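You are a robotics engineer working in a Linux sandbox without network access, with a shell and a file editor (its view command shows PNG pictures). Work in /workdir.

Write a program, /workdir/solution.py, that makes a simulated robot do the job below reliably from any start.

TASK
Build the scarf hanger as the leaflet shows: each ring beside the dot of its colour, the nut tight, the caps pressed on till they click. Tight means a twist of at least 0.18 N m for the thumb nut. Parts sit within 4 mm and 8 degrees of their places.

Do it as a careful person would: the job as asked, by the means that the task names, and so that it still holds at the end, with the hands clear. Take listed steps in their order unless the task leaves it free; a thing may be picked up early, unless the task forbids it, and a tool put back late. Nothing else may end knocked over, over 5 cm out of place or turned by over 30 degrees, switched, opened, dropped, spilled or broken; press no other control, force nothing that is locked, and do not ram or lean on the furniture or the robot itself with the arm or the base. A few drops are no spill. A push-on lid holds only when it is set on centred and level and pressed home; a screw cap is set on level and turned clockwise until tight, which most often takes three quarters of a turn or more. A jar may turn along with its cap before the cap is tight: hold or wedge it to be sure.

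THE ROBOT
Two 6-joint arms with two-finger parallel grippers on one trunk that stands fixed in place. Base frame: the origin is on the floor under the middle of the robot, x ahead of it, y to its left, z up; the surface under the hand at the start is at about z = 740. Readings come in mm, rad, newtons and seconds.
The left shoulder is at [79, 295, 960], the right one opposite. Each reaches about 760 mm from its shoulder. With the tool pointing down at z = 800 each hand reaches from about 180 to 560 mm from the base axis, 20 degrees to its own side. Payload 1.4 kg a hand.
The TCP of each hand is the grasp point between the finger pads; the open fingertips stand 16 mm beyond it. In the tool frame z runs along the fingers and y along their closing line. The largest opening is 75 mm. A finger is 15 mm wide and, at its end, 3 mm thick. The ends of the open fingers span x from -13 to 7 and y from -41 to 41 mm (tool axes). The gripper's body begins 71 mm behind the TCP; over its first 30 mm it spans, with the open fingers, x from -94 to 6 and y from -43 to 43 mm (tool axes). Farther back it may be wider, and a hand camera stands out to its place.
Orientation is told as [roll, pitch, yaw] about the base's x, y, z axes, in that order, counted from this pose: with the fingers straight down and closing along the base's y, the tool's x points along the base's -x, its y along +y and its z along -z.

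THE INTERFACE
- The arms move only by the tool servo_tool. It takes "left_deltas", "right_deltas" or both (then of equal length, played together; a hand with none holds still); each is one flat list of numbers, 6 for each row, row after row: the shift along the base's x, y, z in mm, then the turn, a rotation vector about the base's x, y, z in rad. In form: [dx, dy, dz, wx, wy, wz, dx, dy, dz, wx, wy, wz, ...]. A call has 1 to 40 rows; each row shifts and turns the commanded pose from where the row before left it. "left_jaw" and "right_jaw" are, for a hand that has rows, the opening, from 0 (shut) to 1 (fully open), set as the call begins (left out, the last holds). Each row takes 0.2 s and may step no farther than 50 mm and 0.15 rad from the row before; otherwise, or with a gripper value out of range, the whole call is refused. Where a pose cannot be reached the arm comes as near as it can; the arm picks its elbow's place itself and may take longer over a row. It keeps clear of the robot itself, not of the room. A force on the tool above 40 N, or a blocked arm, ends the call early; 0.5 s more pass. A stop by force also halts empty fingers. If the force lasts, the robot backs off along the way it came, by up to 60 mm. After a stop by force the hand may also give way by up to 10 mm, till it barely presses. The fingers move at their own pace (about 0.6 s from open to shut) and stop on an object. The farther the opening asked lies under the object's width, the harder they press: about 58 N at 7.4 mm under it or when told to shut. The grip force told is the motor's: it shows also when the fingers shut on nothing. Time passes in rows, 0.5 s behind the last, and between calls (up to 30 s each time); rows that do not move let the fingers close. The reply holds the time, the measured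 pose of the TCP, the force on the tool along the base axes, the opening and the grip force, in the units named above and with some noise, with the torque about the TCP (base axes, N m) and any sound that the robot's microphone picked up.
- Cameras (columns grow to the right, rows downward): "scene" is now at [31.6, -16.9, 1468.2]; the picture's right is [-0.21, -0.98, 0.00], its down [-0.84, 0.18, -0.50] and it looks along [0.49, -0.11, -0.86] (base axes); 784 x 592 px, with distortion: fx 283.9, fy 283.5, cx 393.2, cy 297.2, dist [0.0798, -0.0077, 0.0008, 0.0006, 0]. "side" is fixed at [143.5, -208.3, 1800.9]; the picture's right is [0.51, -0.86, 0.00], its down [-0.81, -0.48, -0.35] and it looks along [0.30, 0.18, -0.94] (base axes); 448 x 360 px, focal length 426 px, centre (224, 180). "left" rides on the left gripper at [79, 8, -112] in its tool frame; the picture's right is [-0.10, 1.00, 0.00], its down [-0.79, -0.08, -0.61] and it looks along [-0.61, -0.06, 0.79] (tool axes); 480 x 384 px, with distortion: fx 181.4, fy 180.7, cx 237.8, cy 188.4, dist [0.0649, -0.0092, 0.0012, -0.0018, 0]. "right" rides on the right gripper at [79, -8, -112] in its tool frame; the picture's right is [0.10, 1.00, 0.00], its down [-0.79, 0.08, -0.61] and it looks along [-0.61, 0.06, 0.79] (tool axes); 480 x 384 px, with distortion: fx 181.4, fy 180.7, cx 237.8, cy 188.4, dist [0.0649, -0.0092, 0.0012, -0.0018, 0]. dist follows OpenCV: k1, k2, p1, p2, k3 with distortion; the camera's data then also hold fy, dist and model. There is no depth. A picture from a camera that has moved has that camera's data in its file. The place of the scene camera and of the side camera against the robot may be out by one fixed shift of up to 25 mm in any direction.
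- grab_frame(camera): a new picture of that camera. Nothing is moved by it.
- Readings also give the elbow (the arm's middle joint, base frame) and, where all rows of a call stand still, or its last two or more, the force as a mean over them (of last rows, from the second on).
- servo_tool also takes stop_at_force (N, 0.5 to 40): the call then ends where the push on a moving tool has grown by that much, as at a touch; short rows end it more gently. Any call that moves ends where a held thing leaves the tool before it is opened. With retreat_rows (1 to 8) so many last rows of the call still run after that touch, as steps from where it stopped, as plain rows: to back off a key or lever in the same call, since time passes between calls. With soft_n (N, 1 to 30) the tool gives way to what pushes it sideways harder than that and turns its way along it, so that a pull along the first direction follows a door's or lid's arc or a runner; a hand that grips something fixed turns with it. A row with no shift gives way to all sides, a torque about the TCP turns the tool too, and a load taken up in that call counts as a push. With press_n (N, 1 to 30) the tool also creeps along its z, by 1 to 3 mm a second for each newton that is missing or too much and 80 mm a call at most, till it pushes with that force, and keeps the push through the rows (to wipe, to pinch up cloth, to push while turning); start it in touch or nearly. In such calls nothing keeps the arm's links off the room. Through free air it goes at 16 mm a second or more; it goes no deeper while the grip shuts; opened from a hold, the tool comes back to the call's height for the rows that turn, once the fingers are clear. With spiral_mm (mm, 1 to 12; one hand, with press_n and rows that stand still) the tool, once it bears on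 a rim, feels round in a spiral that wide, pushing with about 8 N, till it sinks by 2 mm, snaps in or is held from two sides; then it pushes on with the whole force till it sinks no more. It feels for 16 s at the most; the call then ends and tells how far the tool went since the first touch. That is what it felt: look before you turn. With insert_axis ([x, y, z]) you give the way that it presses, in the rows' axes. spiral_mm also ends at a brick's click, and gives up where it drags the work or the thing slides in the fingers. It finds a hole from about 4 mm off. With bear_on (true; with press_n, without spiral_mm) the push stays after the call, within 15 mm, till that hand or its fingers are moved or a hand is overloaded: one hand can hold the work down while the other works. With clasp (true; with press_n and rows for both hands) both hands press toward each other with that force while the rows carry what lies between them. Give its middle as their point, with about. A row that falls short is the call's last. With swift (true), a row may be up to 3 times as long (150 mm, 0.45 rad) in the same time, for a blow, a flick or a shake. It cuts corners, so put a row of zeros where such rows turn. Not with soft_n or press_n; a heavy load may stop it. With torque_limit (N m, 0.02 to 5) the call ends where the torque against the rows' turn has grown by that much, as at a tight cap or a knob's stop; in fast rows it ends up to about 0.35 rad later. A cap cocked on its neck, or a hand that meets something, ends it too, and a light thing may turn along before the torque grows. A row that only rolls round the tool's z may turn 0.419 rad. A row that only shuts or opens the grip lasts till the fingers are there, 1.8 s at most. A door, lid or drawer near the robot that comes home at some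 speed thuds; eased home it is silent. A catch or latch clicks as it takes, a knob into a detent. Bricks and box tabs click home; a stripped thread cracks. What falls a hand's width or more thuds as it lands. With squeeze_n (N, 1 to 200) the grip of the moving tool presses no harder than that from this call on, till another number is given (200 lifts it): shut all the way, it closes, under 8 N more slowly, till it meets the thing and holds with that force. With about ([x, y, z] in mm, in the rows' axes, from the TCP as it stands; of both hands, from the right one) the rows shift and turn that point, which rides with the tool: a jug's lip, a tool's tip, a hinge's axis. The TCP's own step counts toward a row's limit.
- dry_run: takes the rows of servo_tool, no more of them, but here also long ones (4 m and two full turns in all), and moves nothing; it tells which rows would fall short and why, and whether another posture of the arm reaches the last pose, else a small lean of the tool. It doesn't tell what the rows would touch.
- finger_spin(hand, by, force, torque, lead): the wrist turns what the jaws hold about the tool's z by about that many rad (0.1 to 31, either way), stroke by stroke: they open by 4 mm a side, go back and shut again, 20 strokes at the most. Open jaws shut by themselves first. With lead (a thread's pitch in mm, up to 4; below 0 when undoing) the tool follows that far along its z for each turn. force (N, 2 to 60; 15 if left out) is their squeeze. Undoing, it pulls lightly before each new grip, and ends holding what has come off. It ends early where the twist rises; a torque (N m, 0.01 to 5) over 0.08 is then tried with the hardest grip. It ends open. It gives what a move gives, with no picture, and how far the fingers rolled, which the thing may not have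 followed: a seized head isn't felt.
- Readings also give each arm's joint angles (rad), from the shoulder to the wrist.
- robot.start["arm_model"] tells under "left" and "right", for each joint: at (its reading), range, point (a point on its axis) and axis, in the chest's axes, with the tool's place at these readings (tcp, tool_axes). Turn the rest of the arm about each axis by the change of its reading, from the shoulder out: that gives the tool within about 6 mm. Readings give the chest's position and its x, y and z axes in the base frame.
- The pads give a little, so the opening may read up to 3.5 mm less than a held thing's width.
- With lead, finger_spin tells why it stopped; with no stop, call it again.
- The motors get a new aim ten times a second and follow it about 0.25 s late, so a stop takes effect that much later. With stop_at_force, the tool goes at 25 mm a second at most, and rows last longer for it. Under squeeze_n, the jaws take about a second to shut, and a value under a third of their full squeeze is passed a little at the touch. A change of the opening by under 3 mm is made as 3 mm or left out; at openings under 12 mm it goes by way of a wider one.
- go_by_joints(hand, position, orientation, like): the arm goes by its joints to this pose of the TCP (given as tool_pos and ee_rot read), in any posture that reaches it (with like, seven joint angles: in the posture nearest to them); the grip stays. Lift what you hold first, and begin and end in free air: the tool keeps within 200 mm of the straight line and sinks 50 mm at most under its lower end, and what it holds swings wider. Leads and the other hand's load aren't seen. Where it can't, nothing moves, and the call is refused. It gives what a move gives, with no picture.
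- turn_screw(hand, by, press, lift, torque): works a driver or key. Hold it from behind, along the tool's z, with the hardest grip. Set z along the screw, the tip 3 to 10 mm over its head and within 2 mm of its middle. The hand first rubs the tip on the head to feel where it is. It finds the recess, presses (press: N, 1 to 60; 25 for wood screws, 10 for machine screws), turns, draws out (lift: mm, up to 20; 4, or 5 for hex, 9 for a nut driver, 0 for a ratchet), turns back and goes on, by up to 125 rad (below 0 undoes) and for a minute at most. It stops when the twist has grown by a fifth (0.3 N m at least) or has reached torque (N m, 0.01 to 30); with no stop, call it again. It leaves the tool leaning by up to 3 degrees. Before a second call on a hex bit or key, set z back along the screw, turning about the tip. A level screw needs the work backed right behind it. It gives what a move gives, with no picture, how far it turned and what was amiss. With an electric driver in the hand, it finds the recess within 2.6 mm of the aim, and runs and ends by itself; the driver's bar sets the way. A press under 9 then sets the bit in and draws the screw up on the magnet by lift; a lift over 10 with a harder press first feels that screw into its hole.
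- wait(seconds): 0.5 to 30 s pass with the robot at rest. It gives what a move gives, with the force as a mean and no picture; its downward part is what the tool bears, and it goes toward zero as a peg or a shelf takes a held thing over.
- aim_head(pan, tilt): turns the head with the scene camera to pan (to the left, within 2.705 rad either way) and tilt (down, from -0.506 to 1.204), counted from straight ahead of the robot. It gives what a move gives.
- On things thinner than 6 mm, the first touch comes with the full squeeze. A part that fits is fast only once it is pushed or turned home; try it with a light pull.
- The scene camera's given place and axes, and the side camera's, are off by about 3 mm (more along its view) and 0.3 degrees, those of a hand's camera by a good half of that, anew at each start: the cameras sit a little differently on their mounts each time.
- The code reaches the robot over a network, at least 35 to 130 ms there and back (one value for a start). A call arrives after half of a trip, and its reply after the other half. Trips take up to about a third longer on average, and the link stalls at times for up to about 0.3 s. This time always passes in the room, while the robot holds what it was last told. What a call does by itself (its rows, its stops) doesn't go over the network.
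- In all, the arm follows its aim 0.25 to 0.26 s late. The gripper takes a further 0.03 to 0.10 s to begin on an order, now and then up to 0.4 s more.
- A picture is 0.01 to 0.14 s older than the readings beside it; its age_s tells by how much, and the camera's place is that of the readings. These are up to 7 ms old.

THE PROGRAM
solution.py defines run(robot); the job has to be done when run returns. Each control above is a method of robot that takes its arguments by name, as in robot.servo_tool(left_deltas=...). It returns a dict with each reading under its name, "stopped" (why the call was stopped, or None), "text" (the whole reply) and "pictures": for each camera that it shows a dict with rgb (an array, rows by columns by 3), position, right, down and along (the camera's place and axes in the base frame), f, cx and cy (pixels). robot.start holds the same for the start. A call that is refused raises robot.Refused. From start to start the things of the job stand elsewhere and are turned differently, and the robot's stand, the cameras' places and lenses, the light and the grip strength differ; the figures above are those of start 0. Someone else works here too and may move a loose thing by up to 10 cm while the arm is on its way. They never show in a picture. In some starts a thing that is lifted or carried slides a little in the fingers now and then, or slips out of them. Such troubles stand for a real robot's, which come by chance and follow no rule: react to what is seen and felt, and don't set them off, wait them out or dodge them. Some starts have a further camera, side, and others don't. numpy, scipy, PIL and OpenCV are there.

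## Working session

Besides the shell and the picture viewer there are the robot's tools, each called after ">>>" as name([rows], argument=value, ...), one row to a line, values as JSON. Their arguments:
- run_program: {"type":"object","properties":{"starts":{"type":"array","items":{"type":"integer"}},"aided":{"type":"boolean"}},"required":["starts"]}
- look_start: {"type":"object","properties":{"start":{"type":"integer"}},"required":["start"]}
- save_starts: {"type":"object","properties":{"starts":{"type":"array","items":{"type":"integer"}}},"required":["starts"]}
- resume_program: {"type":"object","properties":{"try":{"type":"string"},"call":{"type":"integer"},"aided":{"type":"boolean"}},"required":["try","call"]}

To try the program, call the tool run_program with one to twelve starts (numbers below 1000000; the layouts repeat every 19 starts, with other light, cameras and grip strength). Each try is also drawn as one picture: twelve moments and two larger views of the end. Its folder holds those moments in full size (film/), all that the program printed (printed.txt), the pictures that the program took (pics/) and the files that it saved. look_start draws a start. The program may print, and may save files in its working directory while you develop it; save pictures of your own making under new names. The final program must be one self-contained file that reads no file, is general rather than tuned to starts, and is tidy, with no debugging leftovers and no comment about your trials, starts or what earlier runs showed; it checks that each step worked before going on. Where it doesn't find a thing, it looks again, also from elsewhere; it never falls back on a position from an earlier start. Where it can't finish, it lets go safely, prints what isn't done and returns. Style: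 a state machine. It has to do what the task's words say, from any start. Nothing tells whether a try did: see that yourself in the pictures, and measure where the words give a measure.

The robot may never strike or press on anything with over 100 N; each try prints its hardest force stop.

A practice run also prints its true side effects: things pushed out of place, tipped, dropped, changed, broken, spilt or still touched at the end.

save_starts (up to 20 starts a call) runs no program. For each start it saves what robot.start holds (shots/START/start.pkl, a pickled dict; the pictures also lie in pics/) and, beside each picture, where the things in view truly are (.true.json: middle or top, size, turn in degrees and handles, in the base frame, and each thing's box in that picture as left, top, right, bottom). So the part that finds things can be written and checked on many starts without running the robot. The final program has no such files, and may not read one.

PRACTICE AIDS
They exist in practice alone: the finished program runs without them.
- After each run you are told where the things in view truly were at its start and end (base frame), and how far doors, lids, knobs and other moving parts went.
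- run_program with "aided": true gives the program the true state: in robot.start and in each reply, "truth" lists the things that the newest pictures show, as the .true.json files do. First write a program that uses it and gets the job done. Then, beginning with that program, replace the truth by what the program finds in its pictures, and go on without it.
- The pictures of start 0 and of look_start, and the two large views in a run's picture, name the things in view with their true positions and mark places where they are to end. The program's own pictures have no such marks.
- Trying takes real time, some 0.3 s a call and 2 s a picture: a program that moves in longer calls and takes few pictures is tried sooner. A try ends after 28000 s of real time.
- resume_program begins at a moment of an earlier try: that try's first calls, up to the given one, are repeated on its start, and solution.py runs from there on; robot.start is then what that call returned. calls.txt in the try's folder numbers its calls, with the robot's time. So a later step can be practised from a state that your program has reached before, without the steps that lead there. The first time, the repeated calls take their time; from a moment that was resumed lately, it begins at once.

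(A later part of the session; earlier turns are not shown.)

View /workdir/tmp/a.png

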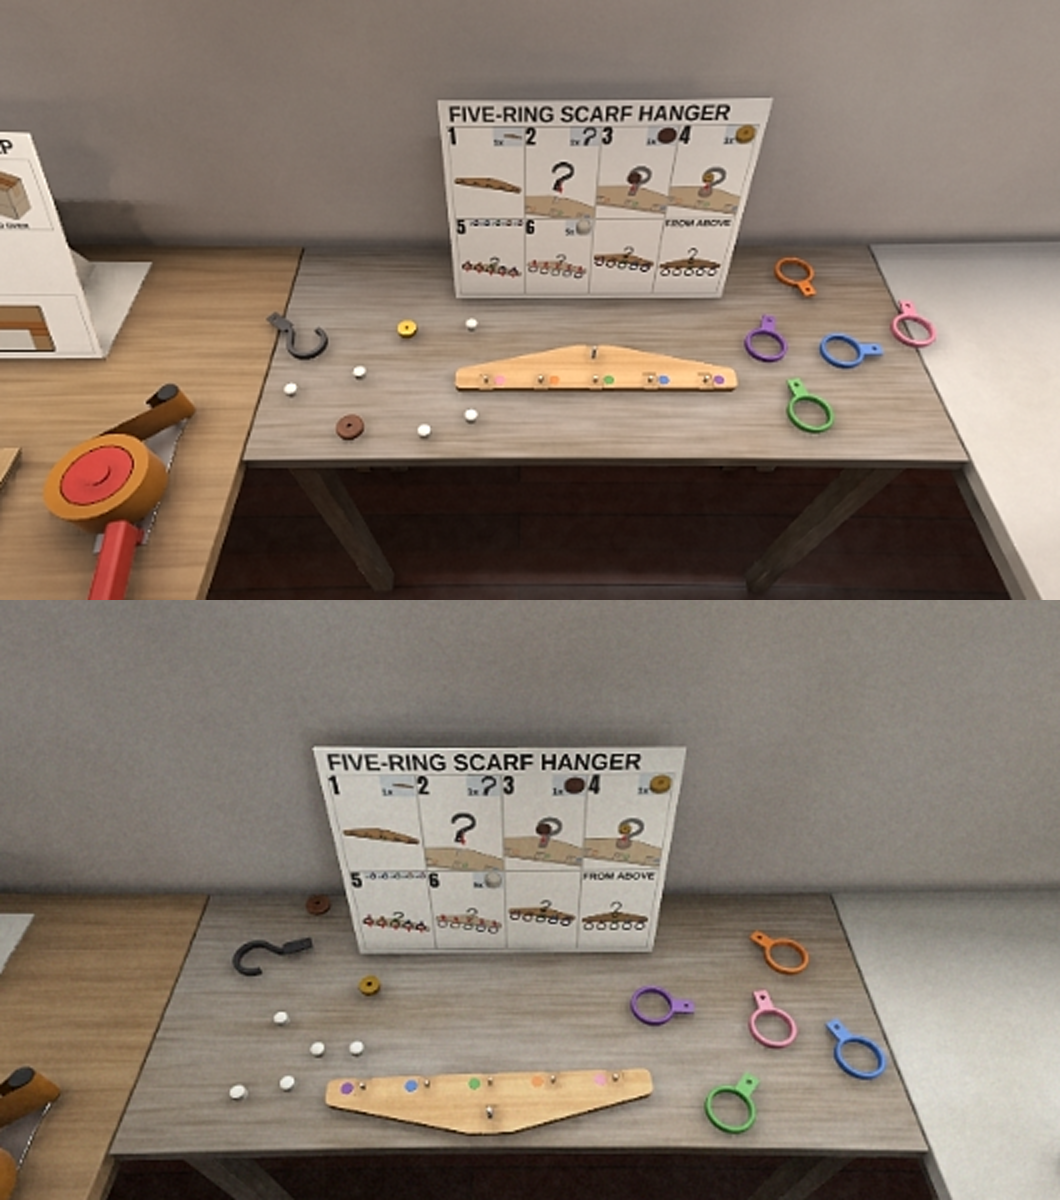

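```bash
cd /workdir && grep -vE "^(calib|survey|==.*(PLAN|SURVEY)|slid|  press|stroke|twist)" runs/026_start31/printed.txt | sed -n 1,75p | cut -c1-130
```

```text
== 0 EXPLORE 0s real 0
bench [ 472.13 -107.18] 67.96 [ 339.13 -563.18] [734.13 378.82] [608.74 -97.21] ['pink', 'orange', 'green', 'blue', 'purple']
== 5 CALIBRATE 6s real 10
== 22 CALIBRATE 57s real 43
site 6.42 [-20.     0.     0.     0.     0.     0.39]
== 38 SLIDE 99s real 89
shut [-2.88 -1.62] 2.32 0.63 54.00
HOP hook left [15.88 86.92 -0.7   7.8 ] 0.00 [566.95 234.95] [ 436.03 -105.89] True 1.42
== 59 PICK 146s real 122
pick hook n97/0.82 p[567.83 236.3  738.76] r[-0.2   0.21 49.96] sw0.01 [ 0.87  1.36 -1.24]
shut [ 0.26 -0.27] 2.43 -0.13 9.20
grip n49/0.74 p[556.66 213.51 739.75] r[ 0.07 -0.02 47.68] sw0.01 [ 1.67  0.46 -0.12] 9.20
== 72 MOUNT 167s real 137
grip n53/0.76 p[ 159.35 -323.13  776.49] r[ 1.64  1.54 47.29] sw0.09 [-0.61  0.27 -0.1 ] 9.20
sight [ 2.55 12.77 33.52] [-1.63  1.55  7.03]
grip n55/0.79 p[ 195.56 -303.26  772.94] r[-0.36  0.28 47.08] sw0.06 [-0.08  0.04  0.03] 9.20
sight [ 0.84  0.29 33.09] [-0.28 -0.36 -0.03]
grip n57/0.81 p[ 195.14 -302.3   769.26] r[-0.25  0.74 47.23] sw0.07 [-0.2  -0.03  0.01] 9.20
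sight [ 0.06 -0.15 29.3 ] [-0.74 -0.24  0.02]
grip n58/0.83 p[ 194.84 -301.61  765.71] r[-0.19  0.65 47.25] sw0.05 [-0.05  0.01  0.01] 9.20
sight [-1.    0.48 25.95] [-0.65 -0.19  0.14]
grip n55/0.79 p[ 195.03 -302.05  765.24] r[-0.16  0.88 47.24] sw0.04 [-0.11 -0.03  0.03] 9.20
sight [-0.88  0.1  25.52] [-0.88 -0.16  0.01]
grip n55/0.79 p[ 194.97 -302.58  764.19] r[-0.15  0.98 47.28] sw0.05 [ 0.01 -0.01 -0.03] 9.20
sight [-0.42 -0.2  24.56] [-0.98 -0.15  0.04]
SUNK 0 -0.35 [ 0.89 -0.64] 2.18
grip n57/0.81 p[ 196.08 -303.58  762.84] r[-0.41  1.14 47.34] sw0.06 [ 0.08 -0.03 -0.01] 9.20
sight [ 0.55 -0.87 23.63] [-1.14 -0.4   0.  ]
DEPTH -0.43 [ 0.55 -0.87]
lifted -0.08
grip n59/0.84 p[ 196.68 -301.43  766.38] r[-0.14  0.4  47.36] sw0.11 [ 0.1   0.   -0.12] 9.20
sight [-0.17 -0.09 27.45] [-0.4  -0.14  0.03]
SUNK 1 -1.50 [ 1.63 -2.64] 1.14
grip n59/0.84 p[ 196.33 -304.56  762.62] r[-0.62  1.17 47.19] sw0.08 [ 0.07 -0.01 -0.05] 9.20
sight [ 1.45 -2.18 23.95] [-1.17 -0.61 -0.31]
DEPTH -0.75 [ 1.45 -2.18]
lifted 0.26
grip n57/0.81 p[ 196.95 -300.59  766.34] r[ 0.05  0.52 47.25] sw0.07 [-0.1   0.01 -0.01] 9.20
sight [-1.18  0.26 26.14] [-0.52  0.05 -0.15]
grip n57/0.81 p[ 197.29 -304.31  771.16] r[-0.13  0.87 47.25] sw0.06 [-0.05 -0.04  0.03] 9.20
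sight [ 1.45 -2.5  31.92] [-0.87 -0.13 -0.31]
grip n56/0.80 p[ 196.93 -302.04  765.06] r[-0.13  0.82 47.25] sw0.07 [ 0.06  0.02 -0.06] 9.20
sight [-0.05 -0.55 24.42] [-0.82 -0.13 -0.42]
SUNK 2 1.12 [ 0.24 -0.45] 1.92
grip n54/0.74 p[ 197.13 -302.16  762.8 ] r[-0.27  1.1  47.21] sw0.05 [-0.08  0.    0.15] 8.90
sight [ 0.22 -0.49 22.93] [-1.11 -0.27 -0.43]
DEPTH 0.27 [ 0.22 -0.49]
lifted 0.59
grip n59/0.84 p[ 197.21 -300.42  767.65] r[ 0.2   0.86 47.26] sw0.06 [-0.09  0.02 -0.01] 9.20
sight [-1.11  0.61 26.8 ] [-0.86  0.2  -0.2 ]
grip n58/0.83 p[ 197.9  -300.45  767.62] r[ 0.23  0.65 47.24] sw0.07 [ 0.07  0.01 -0.04] 9.20
sight [-0.98  0.77 26.63] [-0.65  0.23 -0.39]
grip n60/0.86 p[ 197.72 -300.62  767.38] r[ 0.26  0.57 47.31] sw0.08 [-0.05 -0.03  0.06] 9.20
sight [-1.11  0.65 26.78] [-0.57  0.26 -0.2 ]
grip n63/0.86 p[ 198.51 -302.35  768.72] r[-0.15  0.89 47.23] sw0.10 [ 0.12 -0.01 -0.09] 8.90
sight [ 0.39 -0.96 28.74] [-0.89 -0.14 -0.43]
grip n57/0.78 p[ 199.92 -303.71  768.14] r[-0.14  1.28 47.23] sw0.07 [-0.05 -0.03 -0.02] 8.90
sight [ 1.37 -1.52 28.62] [-1.29 -0.13 -0.59]
grip n52/0.71 p[ 199.35 -301.12  763.6 ] r[-0.02  0.8  47.23] sw0.09 [ 0.09  0.01 -0.05] 8.90
sight [ 0.01  0.33 23.14] [-0.8  -0.02 -0.61]
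SUNK 3 2.66 [ 0.79 -0.09] 0.11
grip n55/0.75 p[ 200.57 -301.5   760.54] r[-0.21  0.57 47.35] sw0.20 [ 0.18 -0.04 -0.13] 8.90
sight [ 1.24  0.31 20.27] [-0.57 -0.21 -0.58]
DEPTH 2.93 [1.24 0.31]
lifted 0.03
grip n58/0.79 p[ 200.18 -300.33  768.85] r[ 0.25  0.29 47.18] sw0.10 [-0.03  0.01 -0.06] 8.90
sight [-0.33  1.29 28.21] [-0.29  0.25 -0.47]
grip n58/0.78 p[ 200.57 -300.63  769.64] r[ 0.21  0.85 47.13] sw0.04 [-0.16 -0.    0.02] 8.90
sight [ 0.32  0.44 29.07] [-0.85  0.22 -0.51]
grip n57/0.76 p[ 199.09 -301.31  768.61] r[ 0.1   1.51 47.21] sw0.05 [-0.18 -0.06  0.  ] 8.90
sight [ 0.54  0.17 28.19] [-1.51  0.11 -0.43]
grip n58/0.77 p[ 199.04 -300.42  765.45] r[ 0.18  1.59 47.21] sw0.04 [-0.02 -0.02 -0.09] 8.90
sight [ 0.09  0.89 24.82] [-1.59  0.19 -0.52]
grip n56/0.75 p[ 198.73 -300.36  765.36] r[ 0.11  1.57 47.27] sw0.05 [ 0.01 -0.03 -0.09] 8.90
sight [-0.14  0.92 25.1 ] [-1.57  0.12 -0.4 ]
```

```bash
cd /workdir; ls; wc -l src/*.py; cat build.py; cat xa.py; cat sm.sh; cat ed.py
```

```text
bak
build.py
col2.py
colours.py
dev.py
devtail.py
ds.py
dump.py
ed.py
exp1.py
exp_base.py
exp_cal.py
fing.py
fit2.py
fit3.py
fit4.py
fitbar.py
kin.py
mont.py
montage.py
off.py
pics
rp.py
runs
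shots
shp0.py
shp1.py
shp2.py
sm.sh
solution.py
src
start0
t1.py
t10.py
t11.py
t12.py
t13.py
t14.py
t15.py
t2.py
t3.py
t4.py
t5.py
t6.py
t7.py
t7h.py
t8.py
t9.py
t_back.py
t_back2.py
t_cal.py
t_cal2.py
t_fric.py
t_layouts.py
t_search.py
t_site.py
t_survey.py
tmp
x1.py
x2.py
x3.py
x4.py
x5.py
x6.py
x7.py
xa.py
xd.py
  175 src/a_geom.py
  175 src/b_view.py
  239 src/c_things.py
  212 src/d_arm.py
  210 src/e_bench.py
   69 src/f_survey.py
  268 src/g_plan.py
  540 src/h_job.py
 1888 total
import sys,glob
s=''.join(open(f).read() for f in sorted(glob.glob('/workdir/src/*.py')))
s+=open('/workdir/devtail.py').read()
for f in sys.argv[1:]: s+=open(f).read()
open('/workdir/solution.py','w').write(s);compile(s,'solution.py','exec')
def run(robot):
    try: Builder(Recorder(robot)).run()
    except Exception: traceback.print_exc(file=__import__('sys').stdout)
    print('\n'*3)
#!/bin/bash
# summary of a run
for d in runs/$1_start*; do echo "#### $d $(grep '^==' $d/printed.txt | tail -1)"; grep -nE "^Trying|TEXT|Traceback|WATCHDOG|^Not done|is built|Error" $d/printed.txt | grep -vE "heard: snap|torque grew" | sed 's/approached as far as the arm can: //' | cut -c1-${3:-150} | awk '{k=$0; gsub(/[0-9]+/,"",k); c[k]++; if (c[k]<=2) print}' | head -${2:-10}; done
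def sub(p,*pairs):
    p='/workdir/'+p;s=open(p).read()
    for a,b in pairs:
        assert s.count(a)==1,(p,a,s.count(a))
        s=s.replace(a,b)
    open(p,'w').write(s)
def cut(p,a,b,new):
    p='/workdir/'+p;s=open(p).read();assert s.count(a)==1,(a,s.count(a));i=s.index(a);j=s.index(b,i+1) if b else len(s)
    open(p,'w').write(s[:i]+new+s[j:])
```

```bash
cd /workdir; cat src/a_geom.py src/b_view.py src/c_things.py
```

```text
"""Builds the five-ring scarf hanger. Lengths are in mm, angles in rad, poses are 4 x 4 matrices."""
import contextlib
import copy
import enum
import functools
import itertools
import re

import cv2
import numpy as np
from scipy.ndimage import map_coordinates
from scipy.optimize import least_squares, linear_sum_assignment
from scipy.spatial.transform import Rotation

TABLE = 740.0
HANDS = ("left", "right")
UP = np.array([0.0, 0.0, 1.0])
TOOL_DOWN = np.diag([-1.0, 1.0, -1.0])


class Trouble(Exception):
    """A step went wrong in a way that another attempt may mend."""


# ---------------------------------------------------------------- geometry

def turn(axis, angle):
    """Rotation matrices about axis 0, 1 or 2."""
    angle = np.asarray(angle, float)
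    i, j = (axis + 1) % 3, (axis + 2) % 3
    R = np.zeros(angle.shape + (3, 3))
    R[..., axis, axis] = 1
    R[..., i, i] = R[..., j, j] = np.cos(angle)
    R[..., j, i] = np.sin(angle)
    R[..., i, j] = -np.sin(angle)
    return R


def pose(R, p):
    p = np.asarray(p, float)
    T = np.zeros(np.broadcast_shapes(R.shape[:-2], p.shape[:-1]) + (4, 4))
    T[..., :3, :3], T[..., :3, 3], T[..., 3, 3] = R, p, 1
    return T


def flat(x, y, yaw=0.0, z=TABLE):
    """The pose of a thing that lies level."""
    return pose(turn(2, yaw), np.stack(np.broadcast_arrays(x, y, z), -1))


def yaw_of(T):
    return np.arctan2(T[..., 1, 0], T[..., 0, 0])


def levelled(T, z=TABLE):
    return flat(T[0, 3], T[1, 3], yaw_of(T), z)


def raised(T, height):
    T = T.copy()
    T[..., 2, 3] += height
    return T


def carry(T, points):
    """Points of T's frame in the outer frame."""
    return np.asarray(points, float) @ np.swapaxes(T[..., :3, :3], -1, -2) + T[..., None, :3, 3]


def nudged(T, step):
    """T shifted by step[:3] and turned about its own origin by step[3:], in the outer frame's axes."""
    step = np.asarray(step, float)
    return pose(Rotation.from_rotvec(step[..., 3:6]).as_matrix() @ T[..., :3, :3], T[..., :3, 3] + step[..., :3])


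def gap(A, B):
    """The step that nudges B onto A."""
    spin = Rotation.from_matrix(A[..., :3, :3] @ np.swapaxes(B[..., :3, :3], -1, -2)).as_rotvec()
    return np.concatenate([A[..., :3, 3] - B[..., :3, 3], spin], -1)


def wrapped(angle):
    return (angle + np.pi) % (2 * np.pi) - np.pi


inv = np.linalg.inv
norm = np.linalg.norm


# ---------------------------------------------------------------- kinematics

ARM_BASE = {"left": np.array([60.0, 300.0, 960.0]), "right": np.array([60.0, -300.0, 960.0])}
LINKS = np.array([[20, 0, 0], [0, 0, 264], [245, 0, 60], [0, 0, -74], [0, 0, 0], [-44, 0, -166.3]])
JOINT_AXES = (2, 1, 1, 1, 0, 2)
JOINT_LOW = np.array([-2.0, -1.0, -1.15, -3.0, -1.4, -1.95])
JOINT_HIGH = np.array([2.0, 1.9, 1.38, -0.12, 1.4, 1.95])


def forward(hand, joints):
    """The tool's pose and the ends of the links, for any array of joint angles."""
    R, p, ends = np.eye(3), ARM_BASE[hand], []
    for i, axis in enumerate(JOINT_AXES):
        R = R @ turn(axis, joints[..., i])
        p = p + R @ LINKS[i]
        ends.append(p)
    return pose(R @ TOOL_DOWN, p), np.stack(ends, -2)


def inverse(hand, T):
    """Joint angles for any array of tool poses; beyond its reach the elbow comes out straight."""
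    wrist = T[..., :3, 3] + T[..., :3, :3] @ LINKS[5] - ARM_BASE[hand]
    swing = np.arctan2(wrist[..., 1], wrist[..., 0])
    M = turn(2, -swing) @ T[..., :3, :3] @ TOOL_DOWN
    pitch = np.arctan2(M[..., 0, 2], M[..., 2, 2])
    out = np.hypot(wrist[..., 0], wrist[..., 1]) - LINKS[0, 0] - LINKS[3, 2] * np.sin(pitch)
    up = wrist[..., 2] - LINKS[3, 2] * np.cos(pitch)
    upper, fore, span = norm(LINKS[1]), norm(LINKS[2]), np.hypot(out, up)
    shoulder = np.arctan2(out, up) - np.arccos(np.clip((upper**2 + span**2 - fore**2) / (2 * upper * span), -1, 1))
    elbow = np.arccos(np.clip((span**2 - upper**2 - fore**2) / (2 * upper * fore), -1, 1))
    elbow = elbow - np.arctan2(LINKS[2, 0], LINKS[2, 2])
    return np.stack([swing, shoulder, elbow, pitch - shoulder - elbow,
                     np.arcsin(np.clip(-M[..., 1, 2], -1, 1)), np.arctan2(M[..., 1, 0], M[..., 1, 1])], -1)


def joint_room(joints):
    """How far the joints are from their nearest limit."""
    return np.minimum(joints - JOINT_LOW, JOINT_HIGH - joints).min(-1)


# A stance is (x, y, height, yaw, pitch): where the fingertips are, how high above the table they end,
# and how the hand is turned about the vertical and leans about its closing line, which stays level.
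TIP = np.array([0.5, 0.0, 13.0])


def tool_at(stance):
    x, y, height, yaw, pitch = np.moveaxis(np.asarray(stance, float), -1, 0)
    R = turn(2, yaw) @ turn(1, -pitch) @ TOOL_DOWN
    z = TABLE + height + 3.0 * np.cos(pitch) + 4.5 * np.abs(np.sin(pitch))
    return pose(R, np.stack([x, y, z], -1) - R @ TIP)


def stance_of(tool):
    yaw = np.arctan2(-tool[0, 1], tool[1, 1])
    lean = turn(2, -yaw) @ tool[:3, 2]
    stance = np.r_[carry(tool, [TIP])[0, :2], 0, yaw, np.arctan2(lean[0], -lean[2])]
    stance[2] = tool[2, 3] - tool_at(stance)[2, 3]
    return stance


def at_height(stance, height):
    stance = np.array(stance, float)
    stance[..., 2] = height
    return stance


# The hand's shape in the tool's frame; a finger's y counts from its pad.
FINGER = np.array([[-3, 0, 15.5], [4, 0, 15.5], [-3, 3, 15.5], [4, 3, 15.5], [-10, 0, 7], [6, 0, 7], [-10, 4.5, 7],
                   [6, 4.5, 7], [-24, 7, -9], [6, 7, -9], [-42, 18, -30], [8, 18, -30], [-60, 0, -50],
                   [9, 27, -56], [-90, 27, -66]])
BODY = np.array([(x, y * half, z) for z, half, xs in ((-70, 45, (-95, -44, 9)), (-100, 38, (-92, -44, 4)),
                                                      (-130, 34, (-78, -44, -10)), (-160, 36, (-80, -44, -8)))
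                 for x in xs for y in (-1, 0, 1)])
CAMERA_BOX = np.array([(x, y, z) for x, z in ((60, -110), (97, -97), (112, -117), (80, -145)) for y in (-26, 0, 26)])
PALM = np.vstack([BODY, CAMERA_BOX])
FINGER_EDGE = np.array([[-25.6, 37.72, -8.92], [-19.6, 37.41, -1.92], [-13.6, 37.3, 5.08], [-8.6, 37.37, 11.08],
                        [-3.6, 37.81, 17.08], [4.46, 38.8, 18.12], [5.4, 40.91, 14.26], [5.4, 41.97, 8.07],
                        [5.4, 43.07, 1.89], [5.4, 44.15, -4.3]])
FINGER_EDGE_NORMALS = np.array([[0, -1, 0]] * 5 + [[0.8, 0, 0.6]] + [[0, 0.9, 0.4]] * 4)
MIRROR = np.array([1, -1, 1])
WIDE_OPEN = 75.0


def fingers(width):
    finger = FINGER + (0, width / 2, 0)
    return np.array([finger, finger * MIRROR])


# ---------------------------------------------------------------- pictures

class View:
    """A picture with its lens and the best known pose of its camera."""

    def __init__(self, picture):
        self.rgb = np.asarray(picture["rgb"], np.float32)
        u, _, v = np.linalg.svd(np.array([picture["right"], picture["down"], picture["along"]], float).T)
        self.pose = pose(u @ v, picture["position"])
        self.focal = np.array([picture["f"], picture.get("fy", picture["f"])])
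        self.centre = np.array([picture["cx"], picture["cy"]])
        self.dist = np.array(picture.get("dist", np.zeros(5)), float)
        self.hidden = np.zeros(self.rgb.shape[:2], np.uint8)

    def within(self, frame):
        """The same view in another frame."""
        view = copy.copy(self)
        view.pose = inv(frame) @ self.pose
        return view

    def project(self, points):
        c = (np.asarray(points, float) - self.pose[:3, 3]) @ self.pose[:3, :3]
        depth = np.maximum(c[..., 2], np.maximum(0.45 * np.hypot(c[..., 0], c[..., 1]), 1e-6))
        x, y = c[..., 0] / depth, c[..., 1] / depth
        k1, k2, p1, p2 = self.dist[:4]
        r = x * x + y * y
        g = 1 + k1 * r + k2 * r * r
        bent = [x * g + 2 * p1 * x * y + p2 * (r + 2 * x * x), y * g + p1 * (r + 2 * y * y) + 2 * p2 * x * y]
        return np.stack(bent, -1) * self.focal + self.centre

    def shows(self, pixels, border=3):
        """Which pixels lie in the picture and are not hidden."""
        rows, cols = self.hidden.shape
        u, v = np.round(pixels[..., 0]).astype(int), np.round(pixels[..., 1]).astype(int)
        inside = (u >= border) & (u < cols - border) & (v >= border) & (v < rows - border)
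        return inside & (self.hidden[v.clip(0, rows - 1), u.clip(0, cols - 1)] == 0)

    def hide(self, points, margin=2):
        """Marks what lies behind the convex hull of these points."""
        sight = points - self.pose[:3, 3]
        points = points[sight @ self.pose[:3, 2] > 0.2 * norm(sight, axis=1)]
        if len(points):
            hull = cv2.convexHull(np.round(self.project(points)).astype(np.int32))
            cv2.fillConvexPoly(self.hidden, hull, 1)
            cv2.polylines(self.hidden, [hull], True, 1, 2 * margin + 1)

    def balance(self, table_points):
        """Scales the colours so that the bare table at these points comes out as (1, 1, 1)."""
        pixels = self.project(table_points)
        pixels = pixels[self.shows(pixels)]
        colours = 1 + (self.colours(pixels) if len(pixels) > 30 else self.rgb[self.hidden == 0][::17])
        usual = np.median(colours, 0)
        for _ in range(3):
            apart = np.abs(np.log(colours / usual)).max(1)
            usual = np.median(colours[apart <= max(0.25, np.quantile(apart, 0.2))], 0)
        self.rgb = self.rgb / usual.astype(np.float32)

    def colours(self, pixels):
        at = [pixels[..., 1], pixels[..., 0]]
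        return np.stack([map_coordinates(self.rgb[..., k], at, order=1, mode="nearest") for k in range(3)], -1)


# An outline has one row for each sample of an edge: its place (x, y), its outward normal (2), the
# wall that stands on it (foot z, top z, rounding at the foot, rounding at the top) and the tint (3)
# that grows from the outside to the inside, or ANY_TINT where any change of colour will do.
ANY_TINT = np.zeros(3)


def contrast(change, tints):
    """How much a change of colour, from the outside to the inside, looks like an edge."""
    return np.where(np.any(tints, -1), (change * tints).sum(-1), 0.6 * norm(change, axis=-1))


def line(a, b, count, wall, tint=ANY_TINT):
    """Samples along a straight edge that has the thing on its left."""
    a, b = np.array(a, float), np.array(b, float)
    along = (b - a) / norm(b - a)
    places = a + (b - a) * ((np.arange(count) + 0.5) / count)[:, None]
    return np.c_[places, np.tile(np.r_[along[1], -along[0], wall, tint], (count, 1))]


def arc(centre, radius, count, wall, tint=ANY_TINT, span=(0, 360), hollow=False):
    """Samples along a round edge; a hollow one has the thing on its outside."""
    angles = np.radians(span[0] + (span[1] - span[0]) * (np.arange(count) + 0.5) / count)
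    out = np.c_[np.cos(angles), np.sin(angles)]
    return np.c_[centre + radius * out, -out if hollow else out, np.tile(np.r_[wall, tint], (count, 1))]


def mark(z):
    """The wall of a flat mark or of a sharp rim."""
    return z, z, 0, 0


def silhouette(outline, T, eye):
    """The points of an outline that bound the thing as seen from eye, and their outward normals."""
    local_eye = carry(inv(T), [eye])[0]
    out = np.c_[outline[:, 2:4], np.zeros(len(outline))]
    foot, top, foot_round, top_round = outline[:, 4:8].T
    points = np.c_[outline[:, :2], top]
    normals = np.cross(np.cross(UP, out), local_eye - points)
    normals /= norm(normals, axis=1, keepdims=True)
    far = normals[:, 2] > 0
    points[:, 2] = np.where(far, top - top_round, foot + foot_round)
    points += np.where(far, top_round, foot_round)[:, None] * (normals - out)
    return carry(T, points), normals @ T[:3, :3].T


def find_edges(view, points, normals, tints, reach):
    """Seeks each edge within reach pixels across its expected place. Gives which were in view, how far
    off each was found, how strong it was, and the pixels that it shifts for each mm of the point."""
    pixels = view.project(points)
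    slopes = np.stack([view.project(points + 0.1 * axis) - pixels for axis in np.eye(3)], -1) / 0.1
    along = np.einsum("nij,nj->ni", slopes, np.cross(normals, points - view.pose[:3, 3]))
    along /= norm(along, axis=1, keepdims=True) + 1e-9
    across = along[:, ::-1] * [1, -1]
    across *= np.sign(np.einsum("ni,nij,nj->n", across, slopes, normals))[:, None]
    half = 2 if reach < 4 else 4
    steps = 0.5 * np.arange(-int(2 * reach) - half - 1, int(2 * reach) + half + 2)
    grid = pixels[:, None, None] + across[:, None, None] * steps[:, None, None]
    grid = grid + along[:, None, None] * np.array([[-0.9], [0], [0.9]])
    profile = cv2.GaussianBlur(view.colours(grid).mean(2), (5, 1), 1.0, borderType=cv2.BORDER_REPLICATE)
    drop, steps = contrast(profile[:, :-2 * half] - profile[:, 2 * half:], tints[:, None]), steps[half:-half]
    best = np.argmax(drop[:, 1:-1] * np.exp(-0.5 * (steps[1:-1] / reach) ** 2), 1) + 1
    before, peak, after = (drop[np.arange(len(best)), best + k] for k in (-1, 0, 1))
    offsets = steps[best] + 0.25 * np.clip((before - after) / np.minimum(before - 2 * peak + after, -1e-9), -2, 2)
    strength = np.where((peak >= before) & (peak >= after), peak, 0)
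    return view.shows(pixels), offsets, strength, np.einsum("ni,nij->nj", across, slopes)


class Fit:
    """An outline fitted to the edges in a picture, from an expected pose with the given spread.

    The seventh unknown is the swelling of the outline by blur, in pixels."""
    EDGE_NOISE, SWELL, FAINT = 0.35, 0.25, 0.03

    def __init__(self, view, outline, expected, spread, reaches=(6, 4, 2.5, 1.5, 1.5), begin=None):
        self.pose, self.swell = expected if begin is None else begin, 0.0
        prior = np.diag(np.r_[spread, self.SWELL] ** -2.0)
        for reach in reaches:
            points, normals = silhouette(outline, self.pose, view.pose[:3, 3])
            self.seen, offsets, strength, slopes = find_edges(view, points, normals, outline[:, 8:], reach)
            found = self.seen & (strength > self.FAINT)
            J = np.c_[slopes, np.cross(points - self.pose[:3, 3], slopes), np.ones(len(points))]
            pull = prior @ np.r_[gap(expected, self.pose), 0]
            noise, step = max(self.EDGE_NOISE, reach / 5), np.r_[np.zeros(6), self.swell]
            for scale in (3, 1.5, 1, 1, 1):
                weights = found / ((scale * noise) ** 2 + (offsets - J @ step) ** 2)
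                self.information = (J.T * weights) @ J
                step = np.linalg.solve(self.information + prior, J.T @ (weights * offsets) + pull)
            self.pose, self.swell = nudged(self.pose, step), step[6]
        self.misses = offsets - J @ step
        self.agree = found & (np.abs(self.misses) < 0.8)
        self.count = int(self.agree.sum())
        self.share = self.count / max(self.seen.sum(), 1)
        self.score = np.minimum(strength[self.agree] / 0.2, 1).sum() - np.sum((gap(self.pose, expected) / spread) ** 2) / 2


def best_fit(view, outline, expected, spread, tries=6):
    """The best of the fits that begin at the likeliest of many poses, as edges lead only from near by."""
    eye = view.pose[:3, 3]
    points, normals = silhouette(outline, expected, eye)
    across = 1.7 * normals * norm(points - eye, axis=1, keepdims=True) / view.focal[0]
    steps = 1.3 * np.random.default_rng(0).normal(size=(200000 // len(outline), 6))
    moves = nudged(expected, steps * spread) @ inv(expected)
    smooth, sides = cv2.GaussianBlur(view.rgb, (0, 0), 0.7), []
    for side in (-1, 1):
        pixels = view.project(carry(moves, points + side * across))
        u, v = np.moveaxis(np.round(pixels).astype(int) * view.shows(pixels)[..., None], -1, 0)
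        sides.append(np.where(u[..., None] > 0, smooth[v, u], np.nan))
    scores = np.nansum(np.clip(contrast(sides[0] - sides[1], outline[:, 8:]) / 0.2, -0.3, 1), 1) - (steps ** 2).sum(1) / 2
    begins = [expected, *(moves[np.argsort(-scores)[:3 * tries:3]] @ expected)]
    return max((Fit(view, outline, expected, spread, (3, 2, 1.5, 1.5), begin) for begin in begins),
               key=lambda fit: fit.score)


# ---------------------------------------------------------------- the things

# The bar's frame: x along it, y toward the hook. A part's frame stands under its hole.
BAR_TOP, TAB_FOOT, PEG_TOP, STUD_TOP = 11.0, 7.4, 19.1, 30.6
PEG_XS, PEG_Y, STUD_Y = (-156.0, -78.0, 0.0, 78.0, 156.0), -25.3, 18.25
DOT_SHIFT, DOT_Y, DOT_RADIUS = 19.5, -24.35, 7.3
RING_MIDDLE, RING_OUT, RING_IN = np.array([0.0, -43.5]), 28.9, 23.6
BOW_MIDDLE, BOW_OUT, BOW_IN = np.array([0.0, 68.0]), 28.6, 20.8
DISC_TOP = 9.0
LEAFLET_WIDTH, LEAFLET_HEIGHT, LEAFLET_DEPTH, LEAFLET_LEAN = 420.0, 305.0, 115.0, 0.227
TABLE_DEPTH = 395.0

DARKER, LIGHTER = -np.ones(3) / 3, np.ones(3) / 3
# A hue is log(red / green) and log(blue / green), against the table.
COLOURS = {"pink": (0.36, 0.21), "orange": (0.43, -0.51), "green": (-0.42, -0.35), "blue": (-0.33, 0.47),
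           "purple": (0.25, 0.58)}
WOOD, BROWN, BRASS = (0.12, -0.21), (0.35, -0.24), (0.19, -0.87)


def tint_of(hue, ground=(0, 0)):
    """The weights that are blind to a hue in light and shade alike, and fall with the ground's colour."""
    tint = np.linalg.pinv(np.exp([[hue[0], 0, hue[1]], [ground[0], 0, ground[1]]])) @ [0, -1]
    return tint / norm(tint)


def disc_points(centre, radius, count=16):
    return arc(centre, radius, count, mark(0))[:, :2]


def box_points(x0, x1, y0, y1):
    return np.array([[x0, y0], [x1, y0], [x1, y1], [x0, y1]], float)


class Kind:
    """What is known of a kind of thing: its rim, the marks on it, the convex pieces that it covers,
    and its colour as (hue, how much lighter than its surroundings)."""

    def __init__(self, name, height, rim, marks, pieces, hue=None, light=0.0, is_round=False):
        self.name, self.height, self.rim, self.pieces = name, height, np.vstack(rim), pieces
        self.outline = np.vstack([self.rim] + marks)
        self.hue, self.light, self.is_round = hue, light, is_round
        self.middle = np.r_[(self.rim[:, :2].min(0) + self.rim[:, :2].max(0)) / 2, 0]


def hole(radius, z):
    return arc((0, 0), radius, 24, mark(z), hollow=True)


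def make_ring(colour):
    rim = [arc(RING_MIDDLE, RING_OUT, 44, (0, 11, 3.5, 1.2), span=(120, 420)),
           arc(RING_MIDDLE, RING_IN, 36, (9, 11, 2.3, 2.3), span=(120, 420), hollow=True),
           line((9.2, -13), (9.2, 9), 8, mark(11)), line((8, 10.1), (-8, 10.1), 6, mark(11)),
           line((-9.2, 9), (-9.2, -13), 8, mark(11))]
    pieces = [disc_points(RING_MIDDLE, RING_OUT), box_points(-9, 9, -16, 10)]
    return Kind(colour + " ring", 11.0, rim, [hole(3.2, 11)], pieces, COLOURS[colour])


def make_hook():
    wall, tab = (0, 11, 2.8, 1.5), (TAB_FOOT, 11, 0, 0)
    rim = [arc(BOW_MIDDLE, BOW_OUT, 44, wall, DARKER, (-25, 185)),
           arc(BOW_MIDDLE, BOW_IN, 32, wall, DARKER, (-25, 185), hollow=True),
           line((8.9, 38.1), (19.9, 48.1), 6, wall, DARKER), line((14.7, 53.9), (3.7, 43.9), 6, wall, DARKER),
           line((9, -9), (9, 27), 12, tab), line((-8, -10.2), (8, -10.2), 6, tab), line((-9, 27), (-9, -9), 12, tab)]
    pieces = [disc_points(BOW_MIDDLE, BOW_OUT), box_points(-9, 9, -10, 44)]
    return Kind("hook", 11.0, rim, [hole(3.2, 11)], pieces, light=-0.7)


def make_bar():
    top, wood = mark(BAR_TOP), (0.5, 0.3, -0.1)
    stretches = ((-190, -168), (-144, -90), (-66, -12), (12, 66), (90, 144), (168, 190))
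    rim = [line((a, -37.5), (b, -37.5), (b - a) // 6, top, wood) for a, b in stretches]
    rim += [line((200, -29), (200, -14), 5, top, wood), line((-200, -14), (-200, -29), 5, top, wood),
            line((188, -2.4), (37, 34.6), 24, top, wood), line((-37, 34.6), (-188, -2.4), 24, top, wood),
            line((21, 37.5), (12, 37.5), 2, top, wood), line((-12, 37.5), (-21, 37.5), 2, top, wood)]
    marks = []
    for x, mouth, end in [(x, -37.5, -13.75) for x in PEG_XS] + [(0, 37.5, 5.0)]:
        s = np.sign(end - mouth)
        marks += [line((x - 9.7 * s, mouth + 2 * s), (x - 9.7 * s, end - 2 * s), 5, top, LIGHTER),
                  line((x - 7.7 * s, end), (x + 7.7 * s, end), 4, top, LIGHTER),
                  line((x + 9.7 * s, end - 2 * s), (x + 9.7 * s, mouth + 2 * s), 5, top, LIGHTER)]
    body = np.array([[-200, -37.5], [200, -37.5], [200, -5.4], [25, 37.5], [-25, 37.5], [-200, -5.4]])
    return Kind("bar", BAR_TOP, rim, marks, [body], WOOD)


def make_leaflet_face():
    w, h = LEAFLET_WIDTH / 2, LEAFLET_HEIGHT
    return np.vstack([line((-w, 0), (w, 0), 30, mark(0), LIGHTER), line((w, 0), (w, h), 16, mark(0), LIGHTER),
                      line((w, h), (-w, h), 16, mark(0), LIGHTER), line((-w, h), (-w, 0), 16, mark(0), LIGHTER)])


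BAR, HOOK = make_bar(), make_hook()
RINGS = {colour: make_ring(colour) for colour in COLOURS}
DISC = Kind("clamp disc", DISC_TOP, [arc((0, 0), 18.0, 40, (0, DISC_TOP, 1.7, 3.0))], [hole(3.1, DISC_TOP)],
            [disc_points((0, 0), 18)], BROWN, is_round=True)
NUT = Kind("thumb nut", 12.6, [arc((0, 0), 13.5, 40, (2.1, 12.6, 1.6, 0.1))],
           [arc((0, 0), 13.5, 40, mark(12.6)), hole(2.8, 12.6)], [disc_points((0, 0), 14)], BRASS, is_round=True)
CAP = Kind("cap", 13.5, [arc((0, 0), 8.6, 32, (10.0, 13.5, 0.4, 4.5))], [arc((0, 0), 8.4, 32, (0, 13.5, 0.6, 4.5))],
           [disc_points((0, 0), 8.6)], light=0.3, is_round=True)
LEAFLET_FACE = make_leaflet_face()
LEAFLET_UPRIGHT = pose(turn(0, np.pi / 2 - LEAFLET_LEAN), (0, 0, 0))


def dot_outline(peg, colour):
    return arc((PEG_XS[peg] + DOT_SHIFT, DOT_Y), DOT_RADIUS, 20, mark(BAR_TOP), tint_of(COLOURS[colour], WOOD))


# ---------------------------------------------------------------- finding things

def log_colours(rgb):
    """Hue as log(red / green) and log(blue / green), and log lightness."""
    r, g, b = np.moveaxis(np.log(np.maximum(rgb, 0) + 0.03), -1, 0)
    return np.stack([r - g, b - g], -1), np.log(np.maximum(rgb.mean(-1), 0) + 0.03)


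def hue_likeness(hues, wanted):
    ratio = (hues[..., 0] + 1j * hues[..., 1]) / complex(*wanted)
    return np.clip(np.abs(ratio) / 0.7, 0, 1) * np.exp(-(np.angle(ratio) / 0.4) ** 2)


class TopView:
    """A part of the table, as a view shows it, redrawn from straight above."""
    STEP = 2.0

    def __init__(self, view, low, high, height=8.0):
        self.low = np.array(low, float)
        x, y = (np.arange(a, b, self.STEP) for a, b in zip(low, high))
        self.places = np.stack(np.meshgrid(x, y, [TABLE + height], indexing="ij"), -1)[:, :, 0]
        pixels = view.project(self.places).astype(np.float32)
        self.valid = view.shows(pixels, border=1)
        smooth = cv2.GaussianBlur(view.rgb, (0, 0), 0.6)
        self.hues, self.light = log_colours(cv2.remap(smooth, pixels[..., 0], pixels[..., 1], cv2.INTER_LINEAR))
        levels = np.clip(np.where(self.valid, self.light, 0) * 60 + 128, 0, 255).astype(np.uint8)
        self.contrast = self.light - (cv2.medianBlur(levels, 25) - 128.0) / 60

    def shows(self, place, radius=14):
        cells = np.round((disc_points(place, radius) - self.low) / self.STEP).astype(int)
        return bool((cells >= 0).all() and (cells < self.valid.shape).all() and self.valid[tuple(cells.T)].all())

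    def likeness(self, kind):
        if kind.hue is not None:
            return hue_likeness(self.hues, kind.hue)
        grey = np.exp(-(norm(self.hues - (-0.04, 0.06), axis=-1) / 0.2) ** 4)
        return np.clip(self.contrast / kind.light, 0, 1) * grey

    def matches(self, kind, count=1, yaws=None):
        """The level poses at which the kind's rim fits best, with their scores."""
        like = np.where(self.valid, self.likeness(kind), np.nan)
        distance = cv2.distanceTransform((~(like > 0.3)).astype(np.uint8), cv2.DIST_L2, 3)
        seeds = distance < np.where(self.valid, 3, 8 if kind.is_round else 25) / self.STEP
        stride = 1 + int(np.sqrt(seeds.sum() / (6000 if kind.is_round else 1500)))
        seeds = np.argwhere(seeds[::stride, ::stride]) * stride
        if yaws is None:
            yaws = np.zeros(1) if kind.is_round else np.radians(np.arange(0, 360, 5))
        rim = kind.rim[::3]
        probes = np.array([rim[:, :2] - 2.8 * rim[:, 2:4], rim[:, :2] + 6.0 * rim[:, 2:4]])
        like = np.pad(like, 110, constant_values=np.nan)
        scores = np.zeros((len(seeds), len(yaws)))
        for k, yaw in enumerate(yaws):
            cells = seeds[:, None, None] + np.round(probes @ turn(2, yaw)[:2, :2].T / self.STEP).astype(int) + 110
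            values = like[cells[..., 0], cells[..., 1]]
            shown = np.maximum(np.isfinite(values).sum(-1), [0.75 * len(rim), 1])
            scores[:, k] = (np.nansum(values, -1) / shown) @ [1, -1]
        found = []
        while len(found) < count and scores.size and scores.max() > 0:
            i, k = np.unravel_index(scores.argmax(), scores.shape)
            found.append((scores[i, k], flat(*(self.low + seeds[i] * self.STEP), yaws[k])))
            scores[norm(seeds - seeds[i], axis=1) * self.STEP < 15] = 0
        return found


def seek_bar(view, outline, expected, spread):
    """Fits the bar where it may lie too far from the expected pose for its edges to lead there."""
    like = hue_likeness(log_colours(cv2.GaussianBlur(view.rgb, (0, 0), 1.0))[0], BAR.hue)
    dots = np.vstack([arc((x + DOT_SHIFT, DOT_Y), DOT_RADIUS, 4, mark(BAR_TOP), hollow=True) for x in PEG_XS])
    rim, chance = np.vstack([BAR.rim[::2], dots]), np.random.default_rng(0)
    steps = chance.normal(size=(4000, 6))
    for width in (14, 11, 8, 6, 5, 4, 3):
        poses, sides = nudged(expected, steps * spread), []
        for side in (-width, np.where(np.arange(len(rim)) < len(rim) - len(dots), width, 4)[:, None]):
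            pixels = view.project(carry(poses, np.c_[rim[:, :2] + side * rim[:, 2:4], rim[:, 5]]))
            shown = view.shows(pixels)
            u, v = np.moveaxis(np.round(pixels).astype(int) * shown[..., None], -1, 0)
            sides.append((like[v, u] * shown).sum(1) / (shown.sum(1) + 3))
        best = steps[np.argsort(sides[1] - sides[0] + 0.002 * (steps ** 2).sum(1))[:60]]
        steps = np.r_[best, chance.multivariate_normal(best.mean(0), 1.6 * np.cov(best.T), 1500)]
    begin = nudged(expected, best[:10].mean(0) * spread)
    fits = [Fit(view, outline, expected, 2 * spread, (5, 4, 3, 2.5, 1.5, 1.5), begin @ flat(x, 0, 0, 0))
            for x in (0, -8, 8, -16, 16)]
    return max(fits, key=lambda fit: fit.count)


def lying_spread(kind, shift=10.0, height=1.0, tilt=0.005):
    return np.array([shift, shift, height, tilt, tilt, 1e-3 if kind.is_round else shift / 40])


def find_leaflet(view, low, high):
    """The pose of the middle of the leaflet's foot, with y pointing behind it."""
    light = log_colours(cv2.GaussianBlur(view.rgb, (0, 0), 1.0))[1]
    rim = LEAFLET_FACE[::2]
    probes = [carry(LEAFLET_UPRIGHT, np.c_[rim[:, :2] + k * rim[:, 2:4], np.zeros(len(rim))]) for k in (-6, 7)]
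    x, y, yaw = np.meshgrid(np.arange(low[0], high[0], 8), np.arange(low[1], high[1], 8),
                            np.radians(np.arange(-116, -63, 2)))
    poses = flat(x.ravel(), y.ravel(), yaw.ravel())
    scores = []
    for some in np.array_split(poses, 20):
        inside, outside = (np.round(view.project(carry(some, p))).astype(int) for p in probes)
        inside, outside = (light[p[..., 1].clip(0, light.shape[0] - 1), p[..., 0].clip(0, light.shape[1] - 1)]
                           for p in (inside, outside))
        scores.append((np.clip(inside - outside, -0.25, 0.25) + np.clip(inside, -0.5, 0.3)).mean(1))
    best = poses[np.concatenate(scores).argmax()]
    fit = Fit(view, LEAFLET_FACE, best @ LEAFLET_UPRIGHT, [20, 20, 2, 0.02, 0.02, 0.1])
    return levelled(fit.pose @ inv(LEAFLET_UPRIGHT)) if fit.share > 0.4 else None


def find_table(view, bar):
    """The corners of the table's top: it reaches from the bar as far as its colour does."""
    top = TopView(view, bar[:2, 3] - (350, 750), bar[:2, 3] + (150, 750), height=0)
    x, y = top.places[:, 0, 0], top.places[0, :, 1]
    lightness = np.median(top.light[:, np.abs(y - bar[1, 3]) < 280], 1)
    front = x[(lightness < -0.55) & (x < bar[0, 3])].max(initial=x[0]) + 1
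    band = (x > front + 15) & (x < front + 200)
    hues, light = np.median(top.hues[band], 0), np.median(top.light[band], 0)
    other = (norm(hues, axis=1) > 0.1) | (np.abs(light - np.roll(light, 4)) > 0.2) | (np.abs(light) > 0.6)
    right = y[other & (y < bar[1, 3] - 150)].max(initial=y[0])
    left = y[other & (y > bar[1, 3] + 150)].min(initial=y[-1])
    return np.array([front, right]), np.array([front + TABLE_DEPTH, left])


def read_dots(view, bar):
    """The colour of the dot beside each peg."""
    hues = []
    for x in PEG_XS:
        patch = np.c_[disc_points((x + DOT_SHIFT, DOT_Y), 2.5), np.full(16, BAR_TOP)]
        hues.append(np.median(log_colours(view.colours(view.project(carry(bar, patch))))[0], 0))
    likeness = np.array([hue_likeness(np.array(hues), hue) for hue in COLOURS.values()]).T
    pegs, colours = linear_sum_assignment(likeness, maximize=True)
    return [list(COLOURS)[k] for k in colours] if likeness[pegs, colours].min() > 0.15 else None
```

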